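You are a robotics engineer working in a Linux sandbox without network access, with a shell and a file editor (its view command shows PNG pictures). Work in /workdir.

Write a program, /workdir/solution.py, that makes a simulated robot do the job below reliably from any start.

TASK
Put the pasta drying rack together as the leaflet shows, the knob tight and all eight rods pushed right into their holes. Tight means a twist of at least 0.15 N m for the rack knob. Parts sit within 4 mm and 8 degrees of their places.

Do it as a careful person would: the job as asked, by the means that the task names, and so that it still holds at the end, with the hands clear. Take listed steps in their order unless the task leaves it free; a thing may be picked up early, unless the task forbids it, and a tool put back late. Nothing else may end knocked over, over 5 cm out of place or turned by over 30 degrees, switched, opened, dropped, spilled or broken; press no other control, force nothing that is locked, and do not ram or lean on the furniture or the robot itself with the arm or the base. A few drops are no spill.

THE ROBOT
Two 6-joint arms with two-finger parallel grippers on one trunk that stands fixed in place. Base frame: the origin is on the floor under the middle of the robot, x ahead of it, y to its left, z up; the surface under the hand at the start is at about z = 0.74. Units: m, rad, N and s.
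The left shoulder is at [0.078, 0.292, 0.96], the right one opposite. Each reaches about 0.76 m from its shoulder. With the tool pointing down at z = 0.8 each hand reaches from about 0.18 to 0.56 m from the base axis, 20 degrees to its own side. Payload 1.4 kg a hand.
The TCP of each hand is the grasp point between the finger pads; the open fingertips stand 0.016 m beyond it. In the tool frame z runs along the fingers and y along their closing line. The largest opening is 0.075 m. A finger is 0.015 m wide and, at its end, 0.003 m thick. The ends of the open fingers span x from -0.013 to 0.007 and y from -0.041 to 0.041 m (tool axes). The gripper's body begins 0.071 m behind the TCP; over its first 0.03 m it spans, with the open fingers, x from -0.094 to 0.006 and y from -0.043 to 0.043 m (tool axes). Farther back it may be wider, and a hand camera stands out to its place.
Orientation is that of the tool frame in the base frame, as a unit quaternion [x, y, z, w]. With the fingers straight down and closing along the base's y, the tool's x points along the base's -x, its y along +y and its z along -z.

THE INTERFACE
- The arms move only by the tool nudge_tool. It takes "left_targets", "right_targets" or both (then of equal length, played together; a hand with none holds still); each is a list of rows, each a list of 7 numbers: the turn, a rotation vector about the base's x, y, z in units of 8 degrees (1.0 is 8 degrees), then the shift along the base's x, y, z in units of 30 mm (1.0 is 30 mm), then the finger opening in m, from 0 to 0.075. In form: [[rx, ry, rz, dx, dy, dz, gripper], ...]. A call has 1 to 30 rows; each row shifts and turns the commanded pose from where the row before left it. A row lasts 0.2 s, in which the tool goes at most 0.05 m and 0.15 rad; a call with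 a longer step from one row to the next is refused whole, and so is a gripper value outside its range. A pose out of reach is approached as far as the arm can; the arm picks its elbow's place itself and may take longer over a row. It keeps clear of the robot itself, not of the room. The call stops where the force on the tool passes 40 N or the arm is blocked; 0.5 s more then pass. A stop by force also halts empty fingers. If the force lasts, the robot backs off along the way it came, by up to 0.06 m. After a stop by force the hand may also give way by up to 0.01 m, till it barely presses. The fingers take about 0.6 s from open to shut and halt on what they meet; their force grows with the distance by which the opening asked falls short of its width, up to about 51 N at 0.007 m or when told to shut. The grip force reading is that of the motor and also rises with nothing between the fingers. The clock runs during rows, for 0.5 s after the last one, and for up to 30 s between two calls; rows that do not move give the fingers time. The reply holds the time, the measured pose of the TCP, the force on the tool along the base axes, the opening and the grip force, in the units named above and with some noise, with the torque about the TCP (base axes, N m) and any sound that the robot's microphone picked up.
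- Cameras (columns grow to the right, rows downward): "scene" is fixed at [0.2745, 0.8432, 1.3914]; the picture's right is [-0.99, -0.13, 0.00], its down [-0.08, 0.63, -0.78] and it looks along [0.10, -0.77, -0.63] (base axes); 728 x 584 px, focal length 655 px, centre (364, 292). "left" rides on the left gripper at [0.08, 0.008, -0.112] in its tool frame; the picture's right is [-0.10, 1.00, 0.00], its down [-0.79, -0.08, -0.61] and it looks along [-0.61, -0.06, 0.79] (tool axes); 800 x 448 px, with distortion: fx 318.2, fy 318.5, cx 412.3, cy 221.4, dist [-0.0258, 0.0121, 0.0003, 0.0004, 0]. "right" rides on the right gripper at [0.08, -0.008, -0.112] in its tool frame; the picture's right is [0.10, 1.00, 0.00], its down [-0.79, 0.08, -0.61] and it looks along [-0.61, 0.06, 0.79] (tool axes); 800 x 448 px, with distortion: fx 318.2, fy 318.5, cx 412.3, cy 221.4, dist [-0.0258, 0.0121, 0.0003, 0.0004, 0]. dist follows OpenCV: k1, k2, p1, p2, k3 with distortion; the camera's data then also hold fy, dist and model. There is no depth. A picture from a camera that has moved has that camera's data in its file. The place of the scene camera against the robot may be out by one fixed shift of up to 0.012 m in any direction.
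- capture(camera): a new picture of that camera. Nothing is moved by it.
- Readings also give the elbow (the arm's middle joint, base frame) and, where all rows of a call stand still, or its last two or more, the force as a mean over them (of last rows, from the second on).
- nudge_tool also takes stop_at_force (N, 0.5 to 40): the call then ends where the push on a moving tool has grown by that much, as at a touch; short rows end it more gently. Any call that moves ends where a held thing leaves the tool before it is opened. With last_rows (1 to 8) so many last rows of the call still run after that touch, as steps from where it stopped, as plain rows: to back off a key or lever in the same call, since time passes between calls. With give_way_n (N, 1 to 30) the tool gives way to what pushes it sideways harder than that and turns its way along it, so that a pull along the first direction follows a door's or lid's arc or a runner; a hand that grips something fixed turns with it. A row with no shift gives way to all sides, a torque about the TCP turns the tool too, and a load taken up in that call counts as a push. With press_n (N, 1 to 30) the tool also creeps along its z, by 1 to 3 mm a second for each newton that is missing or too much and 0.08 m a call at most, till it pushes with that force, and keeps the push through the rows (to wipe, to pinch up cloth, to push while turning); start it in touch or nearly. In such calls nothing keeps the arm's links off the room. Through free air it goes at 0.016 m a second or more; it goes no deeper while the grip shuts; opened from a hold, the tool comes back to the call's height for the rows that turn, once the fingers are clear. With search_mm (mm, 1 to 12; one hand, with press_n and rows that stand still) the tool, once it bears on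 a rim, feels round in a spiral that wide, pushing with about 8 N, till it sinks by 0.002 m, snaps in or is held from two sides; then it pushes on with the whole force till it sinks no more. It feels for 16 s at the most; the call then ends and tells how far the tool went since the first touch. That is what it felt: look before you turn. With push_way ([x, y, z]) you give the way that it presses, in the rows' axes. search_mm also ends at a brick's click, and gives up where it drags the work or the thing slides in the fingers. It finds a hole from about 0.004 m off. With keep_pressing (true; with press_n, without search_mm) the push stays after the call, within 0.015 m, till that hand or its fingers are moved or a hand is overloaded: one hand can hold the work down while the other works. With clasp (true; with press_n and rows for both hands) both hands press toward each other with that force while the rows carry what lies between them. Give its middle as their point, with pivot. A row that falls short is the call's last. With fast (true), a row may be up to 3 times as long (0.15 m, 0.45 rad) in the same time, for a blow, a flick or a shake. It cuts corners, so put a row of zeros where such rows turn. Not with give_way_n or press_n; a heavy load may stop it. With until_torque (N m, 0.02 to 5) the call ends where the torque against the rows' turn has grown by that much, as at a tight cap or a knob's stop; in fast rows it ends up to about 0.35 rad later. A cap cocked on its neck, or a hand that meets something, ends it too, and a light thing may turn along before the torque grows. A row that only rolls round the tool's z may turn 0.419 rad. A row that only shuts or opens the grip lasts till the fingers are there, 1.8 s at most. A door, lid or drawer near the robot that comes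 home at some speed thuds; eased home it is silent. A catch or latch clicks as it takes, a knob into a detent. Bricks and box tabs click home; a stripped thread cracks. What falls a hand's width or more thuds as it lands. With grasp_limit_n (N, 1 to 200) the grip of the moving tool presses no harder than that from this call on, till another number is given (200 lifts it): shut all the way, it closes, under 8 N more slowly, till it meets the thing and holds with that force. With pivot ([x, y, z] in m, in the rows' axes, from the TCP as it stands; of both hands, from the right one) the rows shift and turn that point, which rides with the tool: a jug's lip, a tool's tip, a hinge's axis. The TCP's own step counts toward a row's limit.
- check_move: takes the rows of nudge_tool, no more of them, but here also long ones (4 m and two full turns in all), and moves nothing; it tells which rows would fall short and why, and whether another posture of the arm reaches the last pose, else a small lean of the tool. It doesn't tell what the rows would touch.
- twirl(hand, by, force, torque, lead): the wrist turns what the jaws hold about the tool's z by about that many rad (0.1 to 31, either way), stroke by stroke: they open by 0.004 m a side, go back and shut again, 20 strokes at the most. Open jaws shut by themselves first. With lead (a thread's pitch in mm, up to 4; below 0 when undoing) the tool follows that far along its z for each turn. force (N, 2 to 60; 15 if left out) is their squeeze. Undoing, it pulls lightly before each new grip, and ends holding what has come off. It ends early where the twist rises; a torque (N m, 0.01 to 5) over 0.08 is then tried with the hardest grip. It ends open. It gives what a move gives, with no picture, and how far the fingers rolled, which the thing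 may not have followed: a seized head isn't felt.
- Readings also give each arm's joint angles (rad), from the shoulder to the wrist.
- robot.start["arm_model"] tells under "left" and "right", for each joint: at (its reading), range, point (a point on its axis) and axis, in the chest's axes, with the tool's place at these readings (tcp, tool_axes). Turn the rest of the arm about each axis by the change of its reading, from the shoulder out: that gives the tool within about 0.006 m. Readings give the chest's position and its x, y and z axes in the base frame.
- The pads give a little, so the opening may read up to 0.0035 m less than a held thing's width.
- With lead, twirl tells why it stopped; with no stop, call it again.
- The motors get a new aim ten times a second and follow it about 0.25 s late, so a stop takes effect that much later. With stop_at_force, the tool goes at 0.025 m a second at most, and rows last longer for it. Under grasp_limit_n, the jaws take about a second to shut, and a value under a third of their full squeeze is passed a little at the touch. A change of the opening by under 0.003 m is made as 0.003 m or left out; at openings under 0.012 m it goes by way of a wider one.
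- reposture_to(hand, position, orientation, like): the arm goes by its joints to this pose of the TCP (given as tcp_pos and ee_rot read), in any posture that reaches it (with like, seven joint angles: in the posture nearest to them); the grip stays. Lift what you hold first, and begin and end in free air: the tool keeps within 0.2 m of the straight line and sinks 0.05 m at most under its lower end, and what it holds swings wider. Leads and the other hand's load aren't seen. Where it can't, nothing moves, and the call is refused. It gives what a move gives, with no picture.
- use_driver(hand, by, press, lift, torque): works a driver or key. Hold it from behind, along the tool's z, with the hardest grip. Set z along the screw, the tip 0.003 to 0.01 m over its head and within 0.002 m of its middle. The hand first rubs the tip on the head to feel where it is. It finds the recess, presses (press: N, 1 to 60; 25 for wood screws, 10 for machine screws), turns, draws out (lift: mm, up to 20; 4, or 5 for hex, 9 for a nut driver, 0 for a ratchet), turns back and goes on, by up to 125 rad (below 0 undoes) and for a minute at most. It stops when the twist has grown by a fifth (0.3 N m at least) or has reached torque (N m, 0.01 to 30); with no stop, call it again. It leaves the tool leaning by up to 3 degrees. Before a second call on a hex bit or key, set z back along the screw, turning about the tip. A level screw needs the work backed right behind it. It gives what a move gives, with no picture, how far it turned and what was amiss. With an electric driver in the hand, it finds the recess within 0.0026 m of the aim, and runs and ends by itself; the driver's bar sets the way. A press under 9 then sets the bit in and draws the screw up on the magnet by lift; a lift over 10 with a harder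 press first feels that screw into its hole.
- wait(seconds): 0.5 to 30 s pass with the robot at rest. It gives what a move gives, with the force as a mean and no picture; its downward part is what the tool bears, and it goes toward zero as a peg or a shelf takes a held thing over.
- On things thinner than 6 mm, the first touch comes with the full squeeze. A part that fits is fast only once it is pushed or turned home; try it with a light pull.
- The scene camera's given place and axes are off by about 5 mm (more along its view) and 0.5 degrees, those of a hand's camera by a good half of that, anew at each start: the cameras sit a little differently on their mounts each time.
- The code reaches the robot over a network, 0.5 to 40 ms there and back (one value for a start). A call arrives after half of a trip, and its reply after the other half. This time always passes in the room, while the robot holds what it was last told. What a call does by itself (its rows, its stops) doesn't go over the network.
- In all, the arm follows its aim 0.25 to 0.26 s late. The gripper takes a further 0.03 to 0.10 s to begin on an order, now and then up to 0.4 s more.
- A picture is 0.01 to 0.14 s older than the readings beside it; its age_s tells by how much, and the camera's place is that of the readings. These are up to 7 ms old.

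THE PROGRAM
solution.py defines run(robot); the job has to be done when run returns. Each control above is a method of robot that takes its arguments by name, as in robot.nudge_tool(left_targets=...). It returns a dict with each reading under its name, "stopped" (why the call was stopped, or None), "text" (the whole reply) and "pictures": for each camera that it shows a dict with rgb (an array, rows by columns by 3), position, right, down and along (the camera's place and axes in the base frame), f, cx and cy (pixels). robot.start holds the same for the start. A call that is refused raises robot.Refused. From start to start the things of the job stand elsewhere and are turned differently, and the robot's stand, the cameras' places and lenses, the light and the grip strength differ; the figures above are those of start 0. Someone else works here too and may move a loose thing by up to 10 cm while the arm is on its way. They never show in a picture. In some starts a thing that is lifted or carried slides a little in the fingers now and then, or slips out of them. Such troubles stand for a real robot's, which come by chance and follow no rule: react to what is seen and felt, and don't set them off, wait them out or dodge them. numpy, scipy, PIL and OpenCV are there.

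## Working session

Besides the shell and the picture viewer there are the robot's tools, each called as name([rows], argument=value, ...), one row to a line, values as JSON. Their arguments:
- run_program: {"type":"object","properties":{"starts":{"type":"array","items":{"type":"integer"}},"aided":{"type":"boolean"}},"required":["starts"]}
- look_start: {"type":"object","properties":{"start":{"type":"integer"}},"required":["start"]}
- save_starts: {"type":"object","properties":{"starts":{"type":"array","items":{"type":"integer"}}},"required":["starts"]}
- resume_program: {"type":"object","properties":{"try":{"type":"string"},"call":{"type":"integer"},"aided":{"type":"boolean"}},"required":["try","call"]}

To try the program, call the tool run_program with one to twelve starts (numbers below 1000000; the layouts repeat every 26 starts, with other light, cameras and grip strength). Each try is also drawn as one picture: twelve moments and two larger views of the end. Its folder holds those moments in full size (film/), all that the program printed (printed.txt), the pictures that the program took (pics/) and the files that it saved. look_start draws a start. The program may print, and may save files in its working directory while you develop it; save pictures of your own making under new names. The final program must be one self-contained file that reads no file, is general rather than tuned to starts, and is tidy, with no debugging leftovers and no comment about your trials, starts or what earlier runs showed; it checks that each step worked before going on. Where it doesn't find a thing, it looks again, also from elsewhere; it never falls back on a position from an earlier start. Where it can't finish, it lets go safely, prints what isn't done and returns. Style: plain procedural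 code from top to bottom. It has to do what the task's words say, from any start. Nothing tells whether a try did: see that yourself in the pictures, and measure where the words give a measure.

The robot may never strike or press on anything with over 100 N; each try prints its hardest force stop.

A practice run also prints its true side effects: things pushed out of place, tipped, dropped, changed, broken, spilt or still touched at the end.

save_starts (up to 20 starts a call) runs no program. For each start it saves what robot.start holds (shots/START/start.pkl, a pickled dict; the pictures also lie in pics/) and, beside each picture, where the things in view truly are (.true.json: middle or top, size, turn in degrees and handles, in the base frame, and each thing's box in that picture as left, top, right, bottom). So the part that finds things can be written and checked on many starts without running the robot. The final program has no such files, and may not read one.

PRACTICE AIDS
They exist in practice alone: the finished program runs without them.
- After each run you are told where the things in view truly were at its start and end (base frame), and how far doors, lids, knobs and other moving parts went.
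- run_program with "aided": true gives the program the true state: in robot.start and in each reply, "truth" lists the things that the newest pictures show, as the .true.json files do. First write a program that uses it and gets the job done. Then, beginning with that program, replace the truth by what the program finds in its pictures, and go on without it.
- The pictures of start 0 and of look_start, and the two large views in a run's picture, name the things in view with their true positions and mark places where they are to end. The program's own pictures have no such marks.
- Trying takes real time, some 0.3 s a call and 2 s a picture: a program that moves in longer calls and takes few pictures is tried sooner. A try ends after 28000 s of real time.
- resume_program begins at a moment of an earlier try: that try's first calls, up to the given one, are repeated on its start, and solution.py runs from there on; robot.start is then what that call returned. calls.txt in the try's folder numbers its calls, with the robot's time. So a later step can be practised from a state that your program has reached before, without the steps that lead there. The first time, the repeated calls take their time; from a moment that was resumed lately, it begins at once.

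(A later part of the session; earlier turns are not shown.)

run_program(starts=[263,273,283,284,274,272,264,269,270,275,279,280], aided=true)

```text
start 263: the program ran to its end; ended at 991 s after 675 calls; force stops 0; side effects: none; picture: runs/058_start263/film.png
truly, at the start (base frame, m): lower foot bar middle [0.5, 0.038, 0.754], turned -6.0 degrees; upper foot bar middle [0.325, -0.072, 0.754], turned 82.0 degrees; rack post middle [0.536, 0.122, 0.753], turned -95.0 degrees; red hub middle [0.468, -0.213, 0.752], turned -93.0 degrees; white spacer middle [0.695, -0.236, 0.757], turned 167.0 degrees; green hub middle [0.613, -0.061, 0.752], turned -156.0 degrees; drying rod middle [0.39, 0.345, 0.759], turned -100.0 degrees; drying rod middle [0.431, 0.337, 0.759], turned -100.0 degrees; drying rod middle [0.473, 0.33, 0.759], turned -100.0 degrees; drying rod middle [0.515, 0.323, 0.759], turned -100.0 degrees; drying rod middle [0.434, -0.408, 0.759], turned -122.0 degrees; drying rod middle [0.47, -0.43, 0.759], turned -122.0 degrees; drying rod middle [0.506, -0.453, 0.759], turned -122.0 degrees; drying rod middle [0.542, -0.475, 0.759], turned -122.0 degrees; rack knob middle [0.538, -0.243, 0.756], turned -18.0 degrees; rod rest middle [0.488, -0.441, 0.75], turned -122.0 degrees
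truly, at the end (base frame, m): lower foot bar middle [0.459, 0.008, 0.754], turned 46.0 degrees; upper foot bar middle [0.459, 0.008, 0.754], turned 137.0 degrees; rack post middle [0.459, 0.008, 0.876], turned -45.0 degrees; red hub middle [0.459, 0.008, 0.93], turned 45.0 degrees; white spacer middle [0.459, 0.008, 0.959], turned -45.0 degrees; green hub middle [0.459, 0.008, 0.988], turned -90.0 degrees; drying rod middle [0.402, -0.05, 0.926], turned -134.0 degrees; drying rod middle [0.517, -0.048, 0.926], turned -44.0 degrees; drying rod middle [0.54, 0.007, 0.984], turned -1.0 degrees; drying rod middle [0.46, 0.089, 0.984], turned 89.0 degrees; drying rod middle [0.516, 0.066, 0.926], turned 45.0 degrees; drying rod middle [0.401, 0.066, 0.926], turned 135.0 degrees; drying rod middle [0.377, 0.009, 0.984], turned 179.0 degrees; drying rod middle [0.457, -0.073, 0.984], turned -91.0 degrees; rack knob middle [0.459, 0.008, 1.016], turned 55.0 degrees; rod rest middle [0.454, 0.333, 0.75], turned -99.0 degrees
[673] The rack is together, its knob tight and its eight rods home.

start 273: the program ran to its end; ended at 1012 s after 688 calls; force stops 0; side effects: none; picture: runs/058_start273/film.png
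truly, at the start (base frame, m): lower foot bar middle [0.579, 0.06, 0.754], turned -106.0 degrees; upper foot bar middle [0.436, 0.053, 0.754], turned -97.0 degrees; rack post middle [0.576, 0.31, 0.753], turned -93.0 degrees; red hub middle [0.498, -0.159, 0.752], turned -91.0 degrees; white spacer middle [0.719, 0.118, 0.757], turned -144.0 degrees; green hub middle [0.699, -0.118, 0.752], turned 96.0 degrees; drying rod middle [0.453, 0.454, 0.759], turned -95.0 degrees; drying rod middle [0.495, 0.45, 0.759], turned -95.0 degrees; drying rod middle [0.538, 0.446, 0.759], turned -95.0 degrees; drying rod middle [0.58, 0.443, 0.759], turned -95.0 degrees; drying rod middle [0.426, -0.282, 0.759], turned -90.0 degrees; drying rod middle [0.468, -0.282, 0.759], turned -90.0 degrees; drying rod middle [0.511, -0.282, 0.759], turned -90.0 degrees; drying rod middle [0.553, -0.282, 0.759], turned -90.0 degrees; rack knob middle [0.692, 0.039, 0.756], turned -5.0 degrees; rod rest middle [0.489, -0.282, 0.75], turned -90.0 degrees
truly, at the end (base frame, m): lower foot bar middle [0.477, 0.017, 0.754], turned -43.0 degrees; upper foot bar middle [0.477, 0.017, 0.754], turned 47.0 degrees; rack post middle [0.478, 0.017, 0.876], turned -44.0 degrees; red hub middle [0.478, 0.017, 0.93], turned 46.0 degrees; white spacer middle [0.478, 0.018, 0.959], turned -44.0 degrees; green hub middle [0.478, 0.018, 0.988], turned -179.0 degrees; drying rod middle [0.421, -0.041, 0.926], turned -134.0 degrees; drying rod middle [0.536, -0.039, 0.926], turned -45.0 degrees; drying rod middle [0.559, 0.018, 0.984], turned 0.0 degrees; drying rod middle [0.478, 0.099, 0.984], turned 90.0 degrees; drying rod middle [0.533, 0.076, 0.926], turned 47.0 degrees; drying rod middle [0.419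, 0.073, 0.926], turned 137.0 degrees; drying rod middle [0.397, 0.018, 0.984], turned -180.0 degrees; drying rod middle [0.479, -0.063, 0.984], turned -89.0 degrees; rack knob middle [0.478, 0.017, 1.016], turned 30.0 degrees; rod rest middle [0.513, 0.448, 0.75], turned -95.0 degrees
[686] The rack is together, its knob tight and its eight rods home.

start 283: the program ran to its end; ended at 1438 s after 748 calls; force stops 0; side effects: none; picture: runs/058_start283/film.png
truly, at the start (base frame, m): lower foot bar middle [0.476, -0.009, 0.754], turned 37.0 degrees; upper foot bar middle [0.306, -0.054, 0.754], turned -95.0 degrees; rack post middle [0.48, 0.116, 0.753], turned -92.0 degrees; red hub middle [0.512, -0.173, 0.752], turned -165.0 degrees; white spacer middle [0.618, -0.109, 0.757], turned 164.0 degrees; green hub middle [0.397, -0.149, 0.752], turned -100.0 degrees; drying rod middle [0.318, 0.307, 0.759], turned -88.0 degrees; drying rod middle [0.36, 0.308, 0.759], turned -88.0 degrees; drying rod middle [0.403, 0.309, 0.759], turned -88.0 degrees; drying rod middle [0.445, 0.311, 0.759], turned -88.0 degrees; drying rod middle [0.357, -0.437, 0.759], turned -69.0 degrees; drying rod middle [0.396, -0.422, 0.759], turned -69.0 degrees; drying rod middle [0.436, -0.407, 0.759], turned -69.0 degrees; drying rod middle [0.475, -0.392, 0.759], turned -69.0 degrees; rack knob middle [0.615, -0.216, 0.756], turned 69.0 degrees; rod rest middle [0.382, 0.309, 0.75], turned -88.0 degrees
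truly, at the end (base frame, m): lower foot bar middle [0.411, -0.01, 0.754], turned -88.0 degrees; upper foot bar middle [0.411, -0.01, 0.754], turned 2.0 degrees; rack post middle [0.411, -0.01, 0.876], turned 91.0 degrees; red hub middle [0.411, -0.01, 0.93], turned 91.0 degrees; white spacer middle [0.411, -0.01, 0.959], turned 91.0 degrees; green hub middle [0.411, -0.01, 0.988], turned 136.0 degrees; drying rod middle [0.317, 0.306, 0.759], turned -88.0 degrees; drying rod middle [0.42, 0.085, 0.765], turned 88.0 degrees; drying rod middle [0.492, -0.01, 0.926], turned -1.0 degrees; drying rod middle [0.444, 0.311, 0.759], turned -88.0 degrees; drying rod middle [0.33, -0.013, 0.926], turned 3.0 degrees; drying rod middle [0.411, -0.09, 0.927], turned 91.0 degrees; drying rod middle [0.436, -0.407, 0.759], turned -69.0 degrees; drying rod middle [0.475, -0.392, 0.759], turned -69.0 degrees; rack knob middle [0.411, -0.01, 1.016], turned -81.0 degrees; rod rest middle [0.416, -0.414, 0.75], turned -69.0 degrees
[48] Setback: the upper foot bar is not where it was
[490] Setback: a rod is not in its hole
[541] Setback: not found: drying rod 3
[592] Setback: not found: drying rod 3
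[643] Setback: not found: drying rod 3
[694] Setback: not found: drying rod 3
[745] Setback: not found: drying rod 3

start 284: the program ran to its end; ended at 314 s after 248 calls; force stops 0; side effects: pasta spacer is still touched; picture: runs/058_start284/film.png
truly, at the start (base frame, m): lower foot bar middle [0.528, -0.076, 0.754], turned -94.0 degrees; upper foot bar middle [0.374, -0.028, 0.754], turned 77.0 degrees; rack post middle [0.541, 0.159, 0.753], turned -94.0 degrees; red hub middle [0.694, -0.395, 0.752], turned -115.0 degrees; white spacer middle [0.487, 0.076, 0.757], turned -6.0 degrees; green hub middle [0.647, -0.06, 0.752], turned 20.0 degrees; drying rod middle [0.471, 0.331, 0.759], turned -107.0 degrees; drying rod middle [0.511, 0.319, 0.759], turned -107.0 degrees; drying rod middle [0.552, 0.307, 0.759], turned -107.0 degrees; drying rod middle [0.593, 0.295, 0.759], turned -107.0 degrees; drying rod middle [0.397, -0.317, 0.759], turned -89.0 degrees; drying rod middle [0.439, -0.317, 0.759], turned -89.0 degrees; drying rod middle [0.482, -0.316, 0.759], turned -89.0 degrees; drying rod middle [0.524, -0.316, 0.759], turned -89.0 degrees; rack knob middle [0.673, -0.21, 0.756], turned -159.0 degrees; rod rest middle [0.461, -0.316, 0.75], turned -89.0 degrees
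truly, at the end (base frame, m): lower foot bar middle [0.406, -0.004, 0.754], turned -129.0 degrees; upper foot bar middle [0.406, -0.004, 0.754], turned 141.0 degrees; rack post middle [0.461, 0.015, 0.78], turned -39.0 degrees; red hub middle [0.528, -0.008, 0.771], turned -109.0 degrees; white spacer middle [0.402, -0.006, 1.045], turned -38.0 degrees; green hub middle [0.647, -0.06, 0.752], turned 20.0 degrees; drying rod middle [0.511, 0.319, 0.759], turned -107.0 degrees; drying rod middle [0.552, 0.307, 0.759], turned -107.0 degrees; drying rod middle [0.593, 0.295, 0.759], turned -107.0 degrees; drying rod middle [0.397, -0.317, 0.759], turned -89.0 degrees; drying rod middle [0.439, -0.317, 0.759], turned -89.0 degrees; drying rod middle [0.482, -0.316, 0.759], turned -89.0 degrees; drying rod middle [0.524, -0.316, 0.759], turned -89.0 degrees; rack knob middle [0.673, -0.21, 0.756], turned -159.0 degrees; rod rest middle [0.461, -0.316, 0.75], turned -89.0 degrees
[199] Setback: the white spacer is not where it was
[218] Setback: the rack post is not where it was
[227] Setback: the rack post is not where it was
[236] Setback: the rack post is not where it was
[245] Setback: the rack post is not where it was

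start 274: the program ran to its end; ended at 995 s after 677 calls; force stops 0; side effects: none; picture: runs/058_start274/film.png
truly, at the start (base frame, m): lower foot bar middle [0.572, -0.025, 0.754], turned 42.0 degrees; upper foot bar middle [0.298, -0.006, 0.754], turned -90.0 degrees; rack post middle [0.416, 0.242, 0.753], turned -86.0 degrees; red hub middle [0.405, -0.008, 0.752], turned 150.0 degrees; white spacer middle [0.415, -0.086, 0.757], turned -160.0 degrees; green hub middle [0.406, 0.153, 0.752], turned -173.0 degrees; drying rod middle [0.37, 0.373, 0.759], turned -79.0 degrees; drying rod middle [0.411, 0.381, 0.759], turned -79.0 degrees; drying rod middle [0.453, 0.389, 0.759], turned -79.0 degrees; drying rod middle [0.494, 0.396, 0.759], turned -79.0 degrees; drying rod middle [0.366, -0.321, 0.759], turned -113.0 degrees; drying rod middle [0.405, -0.337, 0.759], turned -113.0 degrees; drying rod middle [0.444, -0.354, 0.759], turned -113.0 degrees; drying rod middle [0.483, -0.37, 0.759], turned -113.0 degrees; rack knob middle [0.585, -0.177, 0.756], turned -104.0 degrees; rod rest middle [0.425, -0.346, 0.75], turned -113.0 degrees
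truly, at the end (base frame, m): lower foot bar middle [0.437, 0.01, 0.754], turned 137.0 degrees; upper foot bar middle [0.437, 0.01, 0.754], turned 47.0 degrees; rack post middle [0.437, 0.01, 0.876], turned -44.0 degrees; red hub middle [0.437, 0.01, 0.93], turned -134.0 degrees; white spacer middle [0.438, 0.01, 0.959], turned -134.0 degrees; green hub middle [0.437, 0.01, 0.988], turned -89.0 degrees; drying rod middle [0.496, -0.047, 0.926], turned -44.0 degrees; drying rod middle [0.381, -0.048, 0.926], turned -134.0 degrees; drying rod middle [0.519, 0.011, 0.984], turned 1.0 degrees; drying rod middle [0.437, 0.091, 0.984], turned 90.0 degrees; drying rod middle [0.494, 0.068, 0.926], turned 46.0 degrees; drying rod middle [0.379, 0.066, 0.926], turned 136.0 degrees; drying rod middle [0.357, 0.008, 0.984], turned -179.0 degrees; drying rod middle [0.438, -0.071, 0.984], turned -90.0 degrees; rack knob middle [0.437, 0.01, 1.016], turned -28.0 degrees; rod rest middle [0.424, -0.345, 0.75], turned -113.0 degrees
[675] The rack is together, its knob tight and its eight rods home.

start 272: the program ran to its end; ended at 876 s after 594 calls; force stops 0; side effects: none; picture: runs/058_start272/film.png
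truly, at the start (base frame, m): lower foot bar middle [0.48, -0.113, 0.754], turned -98.0 degrees; upper foot bar middle [0.599, -0.006, 0.754], turned 72.0 degrees; rack post middle [0.418, 0.157, 0.753], turned -91.0 degrees; red hub middle [0.33, 0.02, 0.752], turned 40.0 degrees; white spacer middle [0.304, -0.168, 0.757], turned -70.0 degrees; green hub middle [0.39, -0.281, 0.752], turned -7.0 degrees; drying rod middle [0.341, 0.278, 0.759], turned -87.0 degrees; drying rod middle [0.383, 0.28, 0.759], turned -87.0 degrees; drying rod middle [0.425, 0.282, 0.759], turned -87.0 degrees; drying rod middle [0.467, 0.285, 0.759], turned -87.0 degrees; drying rod middle [0.325, -0.412, 0.759], turned -119.0 degrees; drying rod middle [0.361, -0.433, 0.759], turned -119.0 degrees; drying rod middle [0.399, -0.454, 0.759], turned -119.0 degrees; drying rod middle [0.435, -0.475, 0.759], turned -119.0 degrees; rack knob middle [0.609, -0.242, 0.756], turned 164.0 degrees; rod rest middle [0.38, -0.443, 0.75], turned -119.0 degrees
truly, at the end (base frame, m): lower foot bar middle [0.415, 0.012, 0.754], turned -43.0 degrees; upper foot bar middle [0.415, 0.012, 0.754], turned 48.0 degrees; rack post middle [0.415, 0.012, 0.876], turned -44.0 degrees; red hub middle [0.415, 0.013, 0.93], turned 136.0 degrees; white spacer middle [0.415, 0.013, 0.959], turned 46.0 degrees; green hub middle [0.415, 0.012, 0.988], turned 91.0 degrees; drying rod middle [0.359, -0.046, 0.926], turned 46.0 degrees; drying rod middle [0.473, -0.044, 0.926], turned 135.0 degrees; drying rod middle [0.496, 0.014, 0.984], turned -179.0 degrees; drying rod middle [0.415, 0.093, 0.985], turned -90.0 degrees; drying rod middle [0.357, 0.069, 0.926], turned 136.0 degrees; drying rod middle [0.471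, 0.071, 0.926], turned 47.0 degrees; drying rod middle [0.335, 0.011, 0.984], turned -179.0 degrees; drying rod middle [0.417, -0.068, 0.984], turned -89.0 degrees; rack knob middle [0.415, 0.012, 1.016], turned -121.0 degrees; rod rest middle [0.377, -0.442, 0.75], turned -120.0 degrees
[592] The rack is together, its knob tight and its eight rods home.

start 264: the program ran to its end; ended at 980 s after 659 calls; force stops 0; side effects: none; picture: runs/058_start264/film.png
truly, at the start (base frame, m): lower foot bar middle [0.507, -0.07, 0.754], turned -83.0 degrees; upper foot bar middle [0.367, -0.021, 0.754], turned -91.0 degrees; rack post middle [0.456, 0.168, 0.753], turned -76.0 degrees; red hub middle [0.494, -0.268, 0.752], turned -145.0 degrees; white spacer middle [0.692, -0.365, 0.757], turned 123.0 degrees; green hub middle [0.616, 0.0, 0.752], turned 20.0 degrees; drying rod middle [0.446, 0.339, 0.759], turned -101.0 degrees; drying rod middle [0.487, 0.331, 0.759], turned -101.0 degrees; drying rod middle [0.529, 0.322, 0.759], turned -101.0 degrees; drying rod middle [0.57, 0.314, 0.759], turned -101.0 degrees; drying rod middle [0.367, -0.448, 0.759], turned -81.0 degrees; drying rod middle [0.408, -0.441, 0.759], turned -81.0 degrees; drying rod middle [0.45, -0.434, 0.759], turned -81.0 degrees; drying rod middle [0.492, -0.428, 0.759], turned -81.0 degrees; rack knob middle [0.579, -0.146, 0.756], turned 156.0 degrees; rod rest middle [0.508, 0.326, 0.75], turned -101.0 degrees
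truly, at the end (base frame, m): lower foot bar middle [0.431, 0.015, 0.754], turned -43.0 degrees; upper foot bar middle [0.431, 0.015, 0.754], turned -132.0 degrees; rack post middle [0.431, 0.015, 0.876], turned -43.0 degrees; red hub middle [0.431, 0.015, 0.93], turned 47.0 degrees; white spacer middle [0.431, 0.015, 0.959], turned -134.0 degrees; green hub middle [0.431, 0.015, 0.988], turned -179.0 degrees; drying rod middle [0.375, -0.044, 0.926], turned -133.0 degrees; drying rod middle [0.49, -0.041, 0.926], turned -43.0 degrees; drying rod middle [0.511, 0.017, 0.984], turned 1.0 degrees; drying rod middle [0.429, 0.096, 0.985], turned 91.0 degrees; drying rod middle [0.486, 0.074, 0.926], turned -133.0 degrees; drying rod middle [0.372, 0.071, 0.926], turned -44.0 degrees; drying rod middle [0.349, 0.014, 0.984], turned 1.0 degrees; drying rod middle [0.433, -0.066, 0.984], turned 92.0 degrees; rack knob middle [0.431, 0.015, 1.016], turned -136.0 degrees; rod rest middle [0.434, -0.436, 0.75], turned -82.0 degrees
[657] The rack is together, its knob tight and its eight rods home.

start 269: the program ran to its end; ended at 999 s after 671 calls; force stops 0; side effects: none; picture: runs/058_start269/film.png
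truly, at the start (base frame, m): lower foot bar middle [0.37, -0.069, 0.754], turned 95.0 degrees; upper foot bar middle [0.5, -0.058, 0.754], turned -81.0 degrees; rack post middle [0.462, 0.11, 0.753], turned -91.0 degrees; red hub middle [0.395, -0.318, 0.752], turned -85.0 degrees; white spacer middle [0.703, -0.057, 0.757], turned 160.0 degrees; green hub middle [0.626, -0.214, 0.752], turned -157.0 degrees; drying rod middle [0.468, 0.246, 0.759], turned -70.0 degrees; drying rod middle [0.507, 0.26, 0.759], turned -70.0 degrees; drying rod middle [0.548, 0.274, 0.759], turned -70.0 degrees; drying rod middle [0.587, 0.288, 0.759], turned -70.0 degrees; drying rod middle [0.409, -0.513, 0.759], turned -56.0 degrees; drying rod middle [0.444, -0.489, 0.759], turned -56.0 degrees; drying rod middle [0.48, -0.465, 0.759], turned -56.0 degrees; drying rod middle [0.514, -0.442, 0.759], turned -56.0 degrees; rack knob middle [0.644, -0.321, 0.756], turned 136.0 degrees; rod rest middle [0.527, 0.267, 0.75], turned -70.0 degrees
truly, at the end (base frame, m): lower foot bar middle [0.413, -0.019, 0.754], turned 136.0 degrees; upper foot bar middle [0.413, -0.019, 0.754], turned -134.0 degrees; rack post middle [0.413, -0.019, 0.876], turned -45.0 degrees; red hub middle [0.413, -0.019, 0.93], turned 46.0 degrees; white spacer middle [0.413, -0.019, 0.959], turned -135.0 degrees; green hub middle [0.413, -0.019, 0.988], turned -90.0 degrees; drying rod middle [0.357, -0.077, 0.926], turned 46.0 degrees; drying rod middle [0.471, -0.075, 0.926], turned 136.0 degrees; drying rod middle [0.494, -0.019, 0.984], turned 180.0 degrees; drying rod middle [0.414, 0.062, 0.984], turned -91.0 degrees; drying rod middle [0.469, 0.04, 0.926], turned -134.0 degrees; drying rod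 middle [0.355, 0.038, 0.926], turned -44.0 degrees; drying rod middle [0.332, -0.019, 0.984], turned 0.0 degrees; drying rod middle [0.413, -0.1, 0.984], turned 90.0 degrees; rack knob middle [0.413, -0.019, 1.016], turned -142.0 degrees; rod rest middle [0.463, -0.476, 0.75], turned -56.0 degrees
[497] Setback: the drying rod 6 is not where it was
[669] The rack is together, its knob tight and its eight rods home.

start 270: the program ran to its end; ended at 1005 s after 686 calls; force stops 0; side effects: none; picture: runs/058_start270/film.png
truly, at the start (base frame, m): lower foot bar middle [0.535, 0.069, 0.754], turned -91.0 degrees; upper foot bar middle [0.426, 0.059, 0.754], turned 77.0 degrees; rack post middle [0.535, 0.243, 0.753], turned -90.0 degrees; red hub middle [0.641, 0.089, 0.752], turned 99.0 degrees; white spacer middle [0.341, -0.234, 0.757], turned -48.0 degrees; green hub middle [0.672, -0.226, 0.752], turned 43.0 degrees; drying rod middle [0.473, 0.395, 0.759], turned -112.0 degrees; drying rod middle [0.512, 0.379, 0.759], turned -112.0 degrees; drying rod middle [0.552, 0.363, 0.759], turned -112.0 degrees; drying rod middle [0.591, 0.347, 0.759], turned -112.0 degrees; drying rod middle [0.419, -0.239, 0.759], turned -100.0 degrees; drying rod middle [0.46, -0.246, 0.759], turned -100.0 degrees; drying rod middle [0.502, -0.253, 0.759], turned -100.0 degrees; drying rod middle [0.544, -0.26, 0.759], turned -100.0 degrees; rack knob middle [0.639, -0.029, 0.756], turned 6.0 degrees; rod rest middle [0.481, -0.249, 0.75], turned -100.0 degrees
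truly, at the end (base frame, m): lower foot bar middle [0.437, 0.023, 0.754], turned -42.0 degrees; upper foot bar middle [0.437, 0.023, 0.754], turned -132.0 degrees; rack post middle [0.437, 0.023, 0.876], turned -43.0 degrees; red hub middle [0.437, 0.023, 0.93], turned 136.0 degrees; white spacer middle [0.437, 0.023, 0.959], turned 47.0 degrees; green hub middle [0.437, 0.023, 0.988], turned 92.0 degrees; drying rod middle [0.381, -0.035, 0.926], turned -134.0 degrees; drying rod middle [0.496, -0.033, 0.926], turned -44.0 degrees; drying rod middle [0.518, 0.026, 0.984], turned 2.0 degrees; drying rod middle [0.434, 0.104, 0.984], turned 92.0 degrees; drying rod middle [0.493, 0.082, 0.926], turned 46.0 degrees; drying rod middle [0.378, 0.079, 0.926], turned 137.0 degrees; drying rod middle [0.356, 0.021, 0.984], turned -179.0 degrees; drying rod middle [0.44, -0.057, 0.984], turned -88.0 degrees; rack knob middle [0.437, 0.023, 1.016], turned 64.0 degrees; rod rest middle [0.529, 0.372, 0.75], turned -113.0 degrees
[31] Setback: the lower foot bar is not where it was
[684] The rack is together, its knob tight and its eight rods home.

start 275: the program ran to its end; ended at 984 s after 682 calls; force stops 0; side effects: none; picture: runs/058_start275/film.png
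truly, at the start (base frame, m): lower foot bar middle [0.605, 0.135, 0.754], turned 91.0 degrees; upper foot bar middle [0.439, 0.11, 0.754], turned 89.0 degrees; rack post middle [0.529, 0.311, 0.753], turned -90.0 degrees; red hub middle [0.61, -0.177, 0.752], turned -115.0 degrees; white spacer middle [0.691, 0.167, 0.757], turned 135.0 degrees; green hub middle [0.53, -0.039, 0.752], turned -70.0 degrees; drying rod middle [0.421, 0.469, 0.759], turned -112.0 degrees; drying rod middle [0.46, 0.454, 0.759], turned -112.0 degrees; drying rod middle [0.5, 0.438, 0.759], turned -112.0 degrees; drying rod middle [0.539, 0.422, 0.759], turned -112.0 degrees; drying rod middle [0.374, -0.213, 0.759], turned -113.0 degrees; drying rod middle [0.413, -0.229, 0.759], turned -113.0 degrees; drying rod middle [0.452, -0.246, 0.759], turned -113.0 degrees; drying rod middle [0.491, -0.262, 0.759], turned -113.0 degrees; rack knob middle [0.723, -0.114, 0.756], turned 63.0 degrees; rod rest middle [0.432, -0.237, 0.75], turned -113.0 degrees
truly, at the end (base frame, m): lower foot bar middle [0.432, 0.031, 0.754], turned -43.0 degrees; upper foot bar middle [0.432, 0.031, 0.754], turned -133.0 degrees; rack post middle [0.432, 0.031, 0.876], turned -44.0 degrees; red hub middle [0.432, 0.031, 0.93], turned 46.0 degrees; white spacer middle [0.432, 0.031, 0.959], turned -134.0 degrees; green hub middle [0.432, 0.031, 0.988], turned 2.0 degrees; drying rod middle [0.377, -0.028, 0.926], turned -133.0 degrees; drying rod middle [0.49, -0.025, 0.926], turned -45.0 degrees; drying rod middle [0.513, 0.033, 0.984], turned 2.0 degrees; drying rod middle [0.431, 0.112, 0.984], turned 91.0 degrees; drying rod middle [0.489, 0.089, 0.926], turned 46.0 degrees; drying rod middle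 [0.374, 0.087, 0.926], turned 136.0 degrees; drying rod middle [0.351, 0.03, 0.984], turned -179.0 degrees; drying rod middle [0.435, -0.049, 0.984], turned -88.0 degrees; rack knob middle [0.432, 0.031, 1.016], turned 150.0 degrees; rod rest middle [0.479, 0.446, 0.75], turned -111.0 degrees
[174] Setback: a move was stopped: stopped in row 4 (right hand): the held thing left the tool; the commanded pose is now the measured one
[680] The rack is together, its knob tight and its eight rods home.

start 279: the program ran to its end; ended at 1077 s after 721 calls; force stops 0; side effects: none; picture: runs/058_start279/film.png
truly, at the start (base frame, m): lower foot bar middle [0.549, -0.093, 0.754], turned 81.0 degrees; upper foot bar middle [0.451, -0.161, 0.754], turned 88.0 degrees; rack post middle [0.581, 0.138, 0.753], turned -86.0 degrees; red hub middle [0.618, -0.286, 0.752], turned 136.0 degrees; white spacer middle [0.786, -0.263, 0.757], turned 11.0 degrees; green hub middle [0.738, -0.4, 0.752], turned 8.0 degrees; drying rod middle [0.418, 0.249, 0.759], turned -73.0 degrees; drying rod middle [0.458, 0.261, 0.759], turned -73.0 degrees; drying rod middle [0.499, 0.273, 0.759], turned -73.0 degrees; drying rod middle [0.54, 0.286, 0.759], turned -73.0 degrees; drying rod middle [0.439, -0.48, 0.759], turned -75.0 degrees; drying rod middle [0.48, -0.469, 0.759], turned -75.0 degrees; drying rod middle [0.521, -0.458, 0.759], turned -75.0 degrees; drying rod middle [0.561, -0.447, 0.759], turned -75.0 degrees; rack knob middle [0.656, -0.127, 0.756], turned 34.0 degrees; rod rest middle [0.479, 0.267, 0.75], turned -73.0 degrees
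truly, at the end (base frame, m): lower foot bar middle [0.437, 0.016, 0.754], turned 136.0 degrees; upper foot bar middle [0.437, 0.016, 0.754], turned 46.0 degrees; rack post middle [0.437, 0.016, 0.876], turned -44.0 degrees; red hub middle [0.437, 0.016, 0.93], turned -45.0 degrees; white spacer middle [0.437, 0.016, 0.959], turned -135.0 degrees; green hub middle [0.437, 0.016, 0.988], turned 91.0 degrees; drying rod middle [0.379, -0.041, 0.926], turned 45.0 degrees; drying rod middle [0.494, -0.042, 0.926], turned 134.0 degrees; drying rod middle [0.518, 0.016, 0.984], turned -180.0 degrees; drying rod middle [0.437, 0.097, 0.984], turned -90.0 degrees; drying rod middle [0.495, 0.072, 0.926], turned -136.0 degrees; drying rod middle [0.38, 0.073, 0.926], turned -45.0 degrees; drying rod middle [0.356, 0.015, 0.984], turned 1.0 degrees; drying rod middle [0.437, -0.065, 0.984], turned 89.0 degrees; rack knob middle [0.437, 0.016, 1.016], turned 101.0 degrees; rod rest middle [0.499, -0.463, 0.75], turned -75.0 degrees
[719] The rack is together, its knob tight and its eight rods home.

start 280: the program ran to its end; ended at 968 s after 660 calls; force stops 0; side effects: none; picture: runs/058_start280/film.png
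truly, at the start (base frame, m): lower foot bar middle [0.665, -0.015, 0.754], turned 112.0 degrees; upper foot bar middle [0.462, 0.018, 0.754], turned -27.0 degrees; rack post middle [0.478, 0.21, 0.753], turned -93.0 degrees; red hub middle [0.39, -0.151, 0.752], turned 152.0 degrees; white spacer middle [0.328, -0.239, 0.757], turned -63.0 degrees; green hub middle [0.541, -0.134, 0.752], turned 30.0 degrees; drying rod middle [0.423, 0.378, 0.759], turned -115.0 degrees; drying rod middle [0.461, 0.36, 0.759], turned -115.0 degrees; drying rod middle [0.5, 0.341, 0.759], turned -115.0 degrees; drying rod middle [0.538, 0.323, 0.759], turned -115.0 degrees; drying rod middle [0.438, -0.272, 0.759], turned -127.0 degrees; drying rod middle [0.472, -0.298, 0.759], turned -127.0 degrees; drying rod middle [0.506, -0.324, 0.759], turned -127.0 degrees; drying rod middle [0.539, -0.349, 0.759], turned -127.0 degrees; rack knob middle [0.691, -0.218, 0.756], turned 159.0 degrees; rod rest middle [0.489, -0.311, 0.75], turned -127.0 degrees
truly, at the end (base frame, m): lower foot bar middle [0.413, 0.003, 0.754], turned -44.0 degrees; upper foot bar middle [0.413, 0.003, 0.754], turned 46.0 degrees; rack post middle [0.413, 0.003, 0.876], turned -44.0 degrees; red hub middle [0.413, 0.003, 0.93], turned -134.0 degrees; white spacer middle [0.413, 0.003, 0.959], turned 46.0 degrees; green hub middle [0.413, 0.003, 0.988], turned 91.0 degrees; drying rod middle [0.356, -0.055, 0.926], turned -135.0 degrees; drying rod middle [0.472, -0.053, 0.926], turned -43.0 degrees; drying rod middle [0.494, 0.002, 0.984], turned -1.0 degrees; drying rod middle [0.416, 0.084, 0.984], turned 88.0 degrees; drying rod middle [0.469, 0.062, 0.926], turned 47.0 degrees; drying rod middle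 [0.354, 0.058, 0.926], turned 137.0 degrees; drying rod middle [0.332, 0.002, 0.984], turned 180.0 degrees; drying rod middle [0.413, -0.078, 0.985], turned -91.0 degrees; rack knob middle [0.413, 0.003, 1.016], turned -117.0 degrees; rod rest middle [0.48, 0.35, 0.75], turned -115.0 degrees
[658] The rack is together, its knob tight and its eight rods home.
```

```bash
cd /workdir; ls; wc -l src/*.py; ls runs | tail -20; cat build.sh
```

```text
__pycache__
build.sh
mont.py
old
pics
runs
shots
solution.py
src
src_047
src_049
src_056
start0
tmp
   454 src/belief.py
   195 src/dev.py
   200 src/finding.py
   467 src/handling.py
    12 src/head.py
   162 src/kin.py
   136 src/looking.py
   329 src/motion.py
   159 src/shapes.py
   709 src/task.py
   147 src/vision.py
    14 src/x1.py
     8 src/x2.py
    31 src/x3.py
    16 src/x4.py
    18 src/x5.py
     8 src/x6.py
    12 src/x7.py
  3077 total
056_start237
056_start238
056_start239
056_start240
056_start241
056_start242
056_start251
057_start124
058_start263
058_start264
058_start269
058_start270
058_start272
058_start273
058_start274
058_start275
058_start279
058_start280
058_start283
058_start284
#!/bin/bash
# build.sh            final program
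# build.sh dev [ck]   with logging, optionally resuming from a checkpoint
cd /workdir/src; cat head.py kin.py shapes.py vision.py belief.py finding.py motion.py looking.py handling.py task.py > ../solution.py
if [ "$1" = dev ]; then cat dev.py >> ../solution.py; echo "RESUME = '${2:+/workdir/runs/$2}'" >> ../solution.py; [ -n "$3" ] && cat $3.py >> ../solution.py; fi
python3 -m py_compile ../solution.py && wc -l ../solution.py
```

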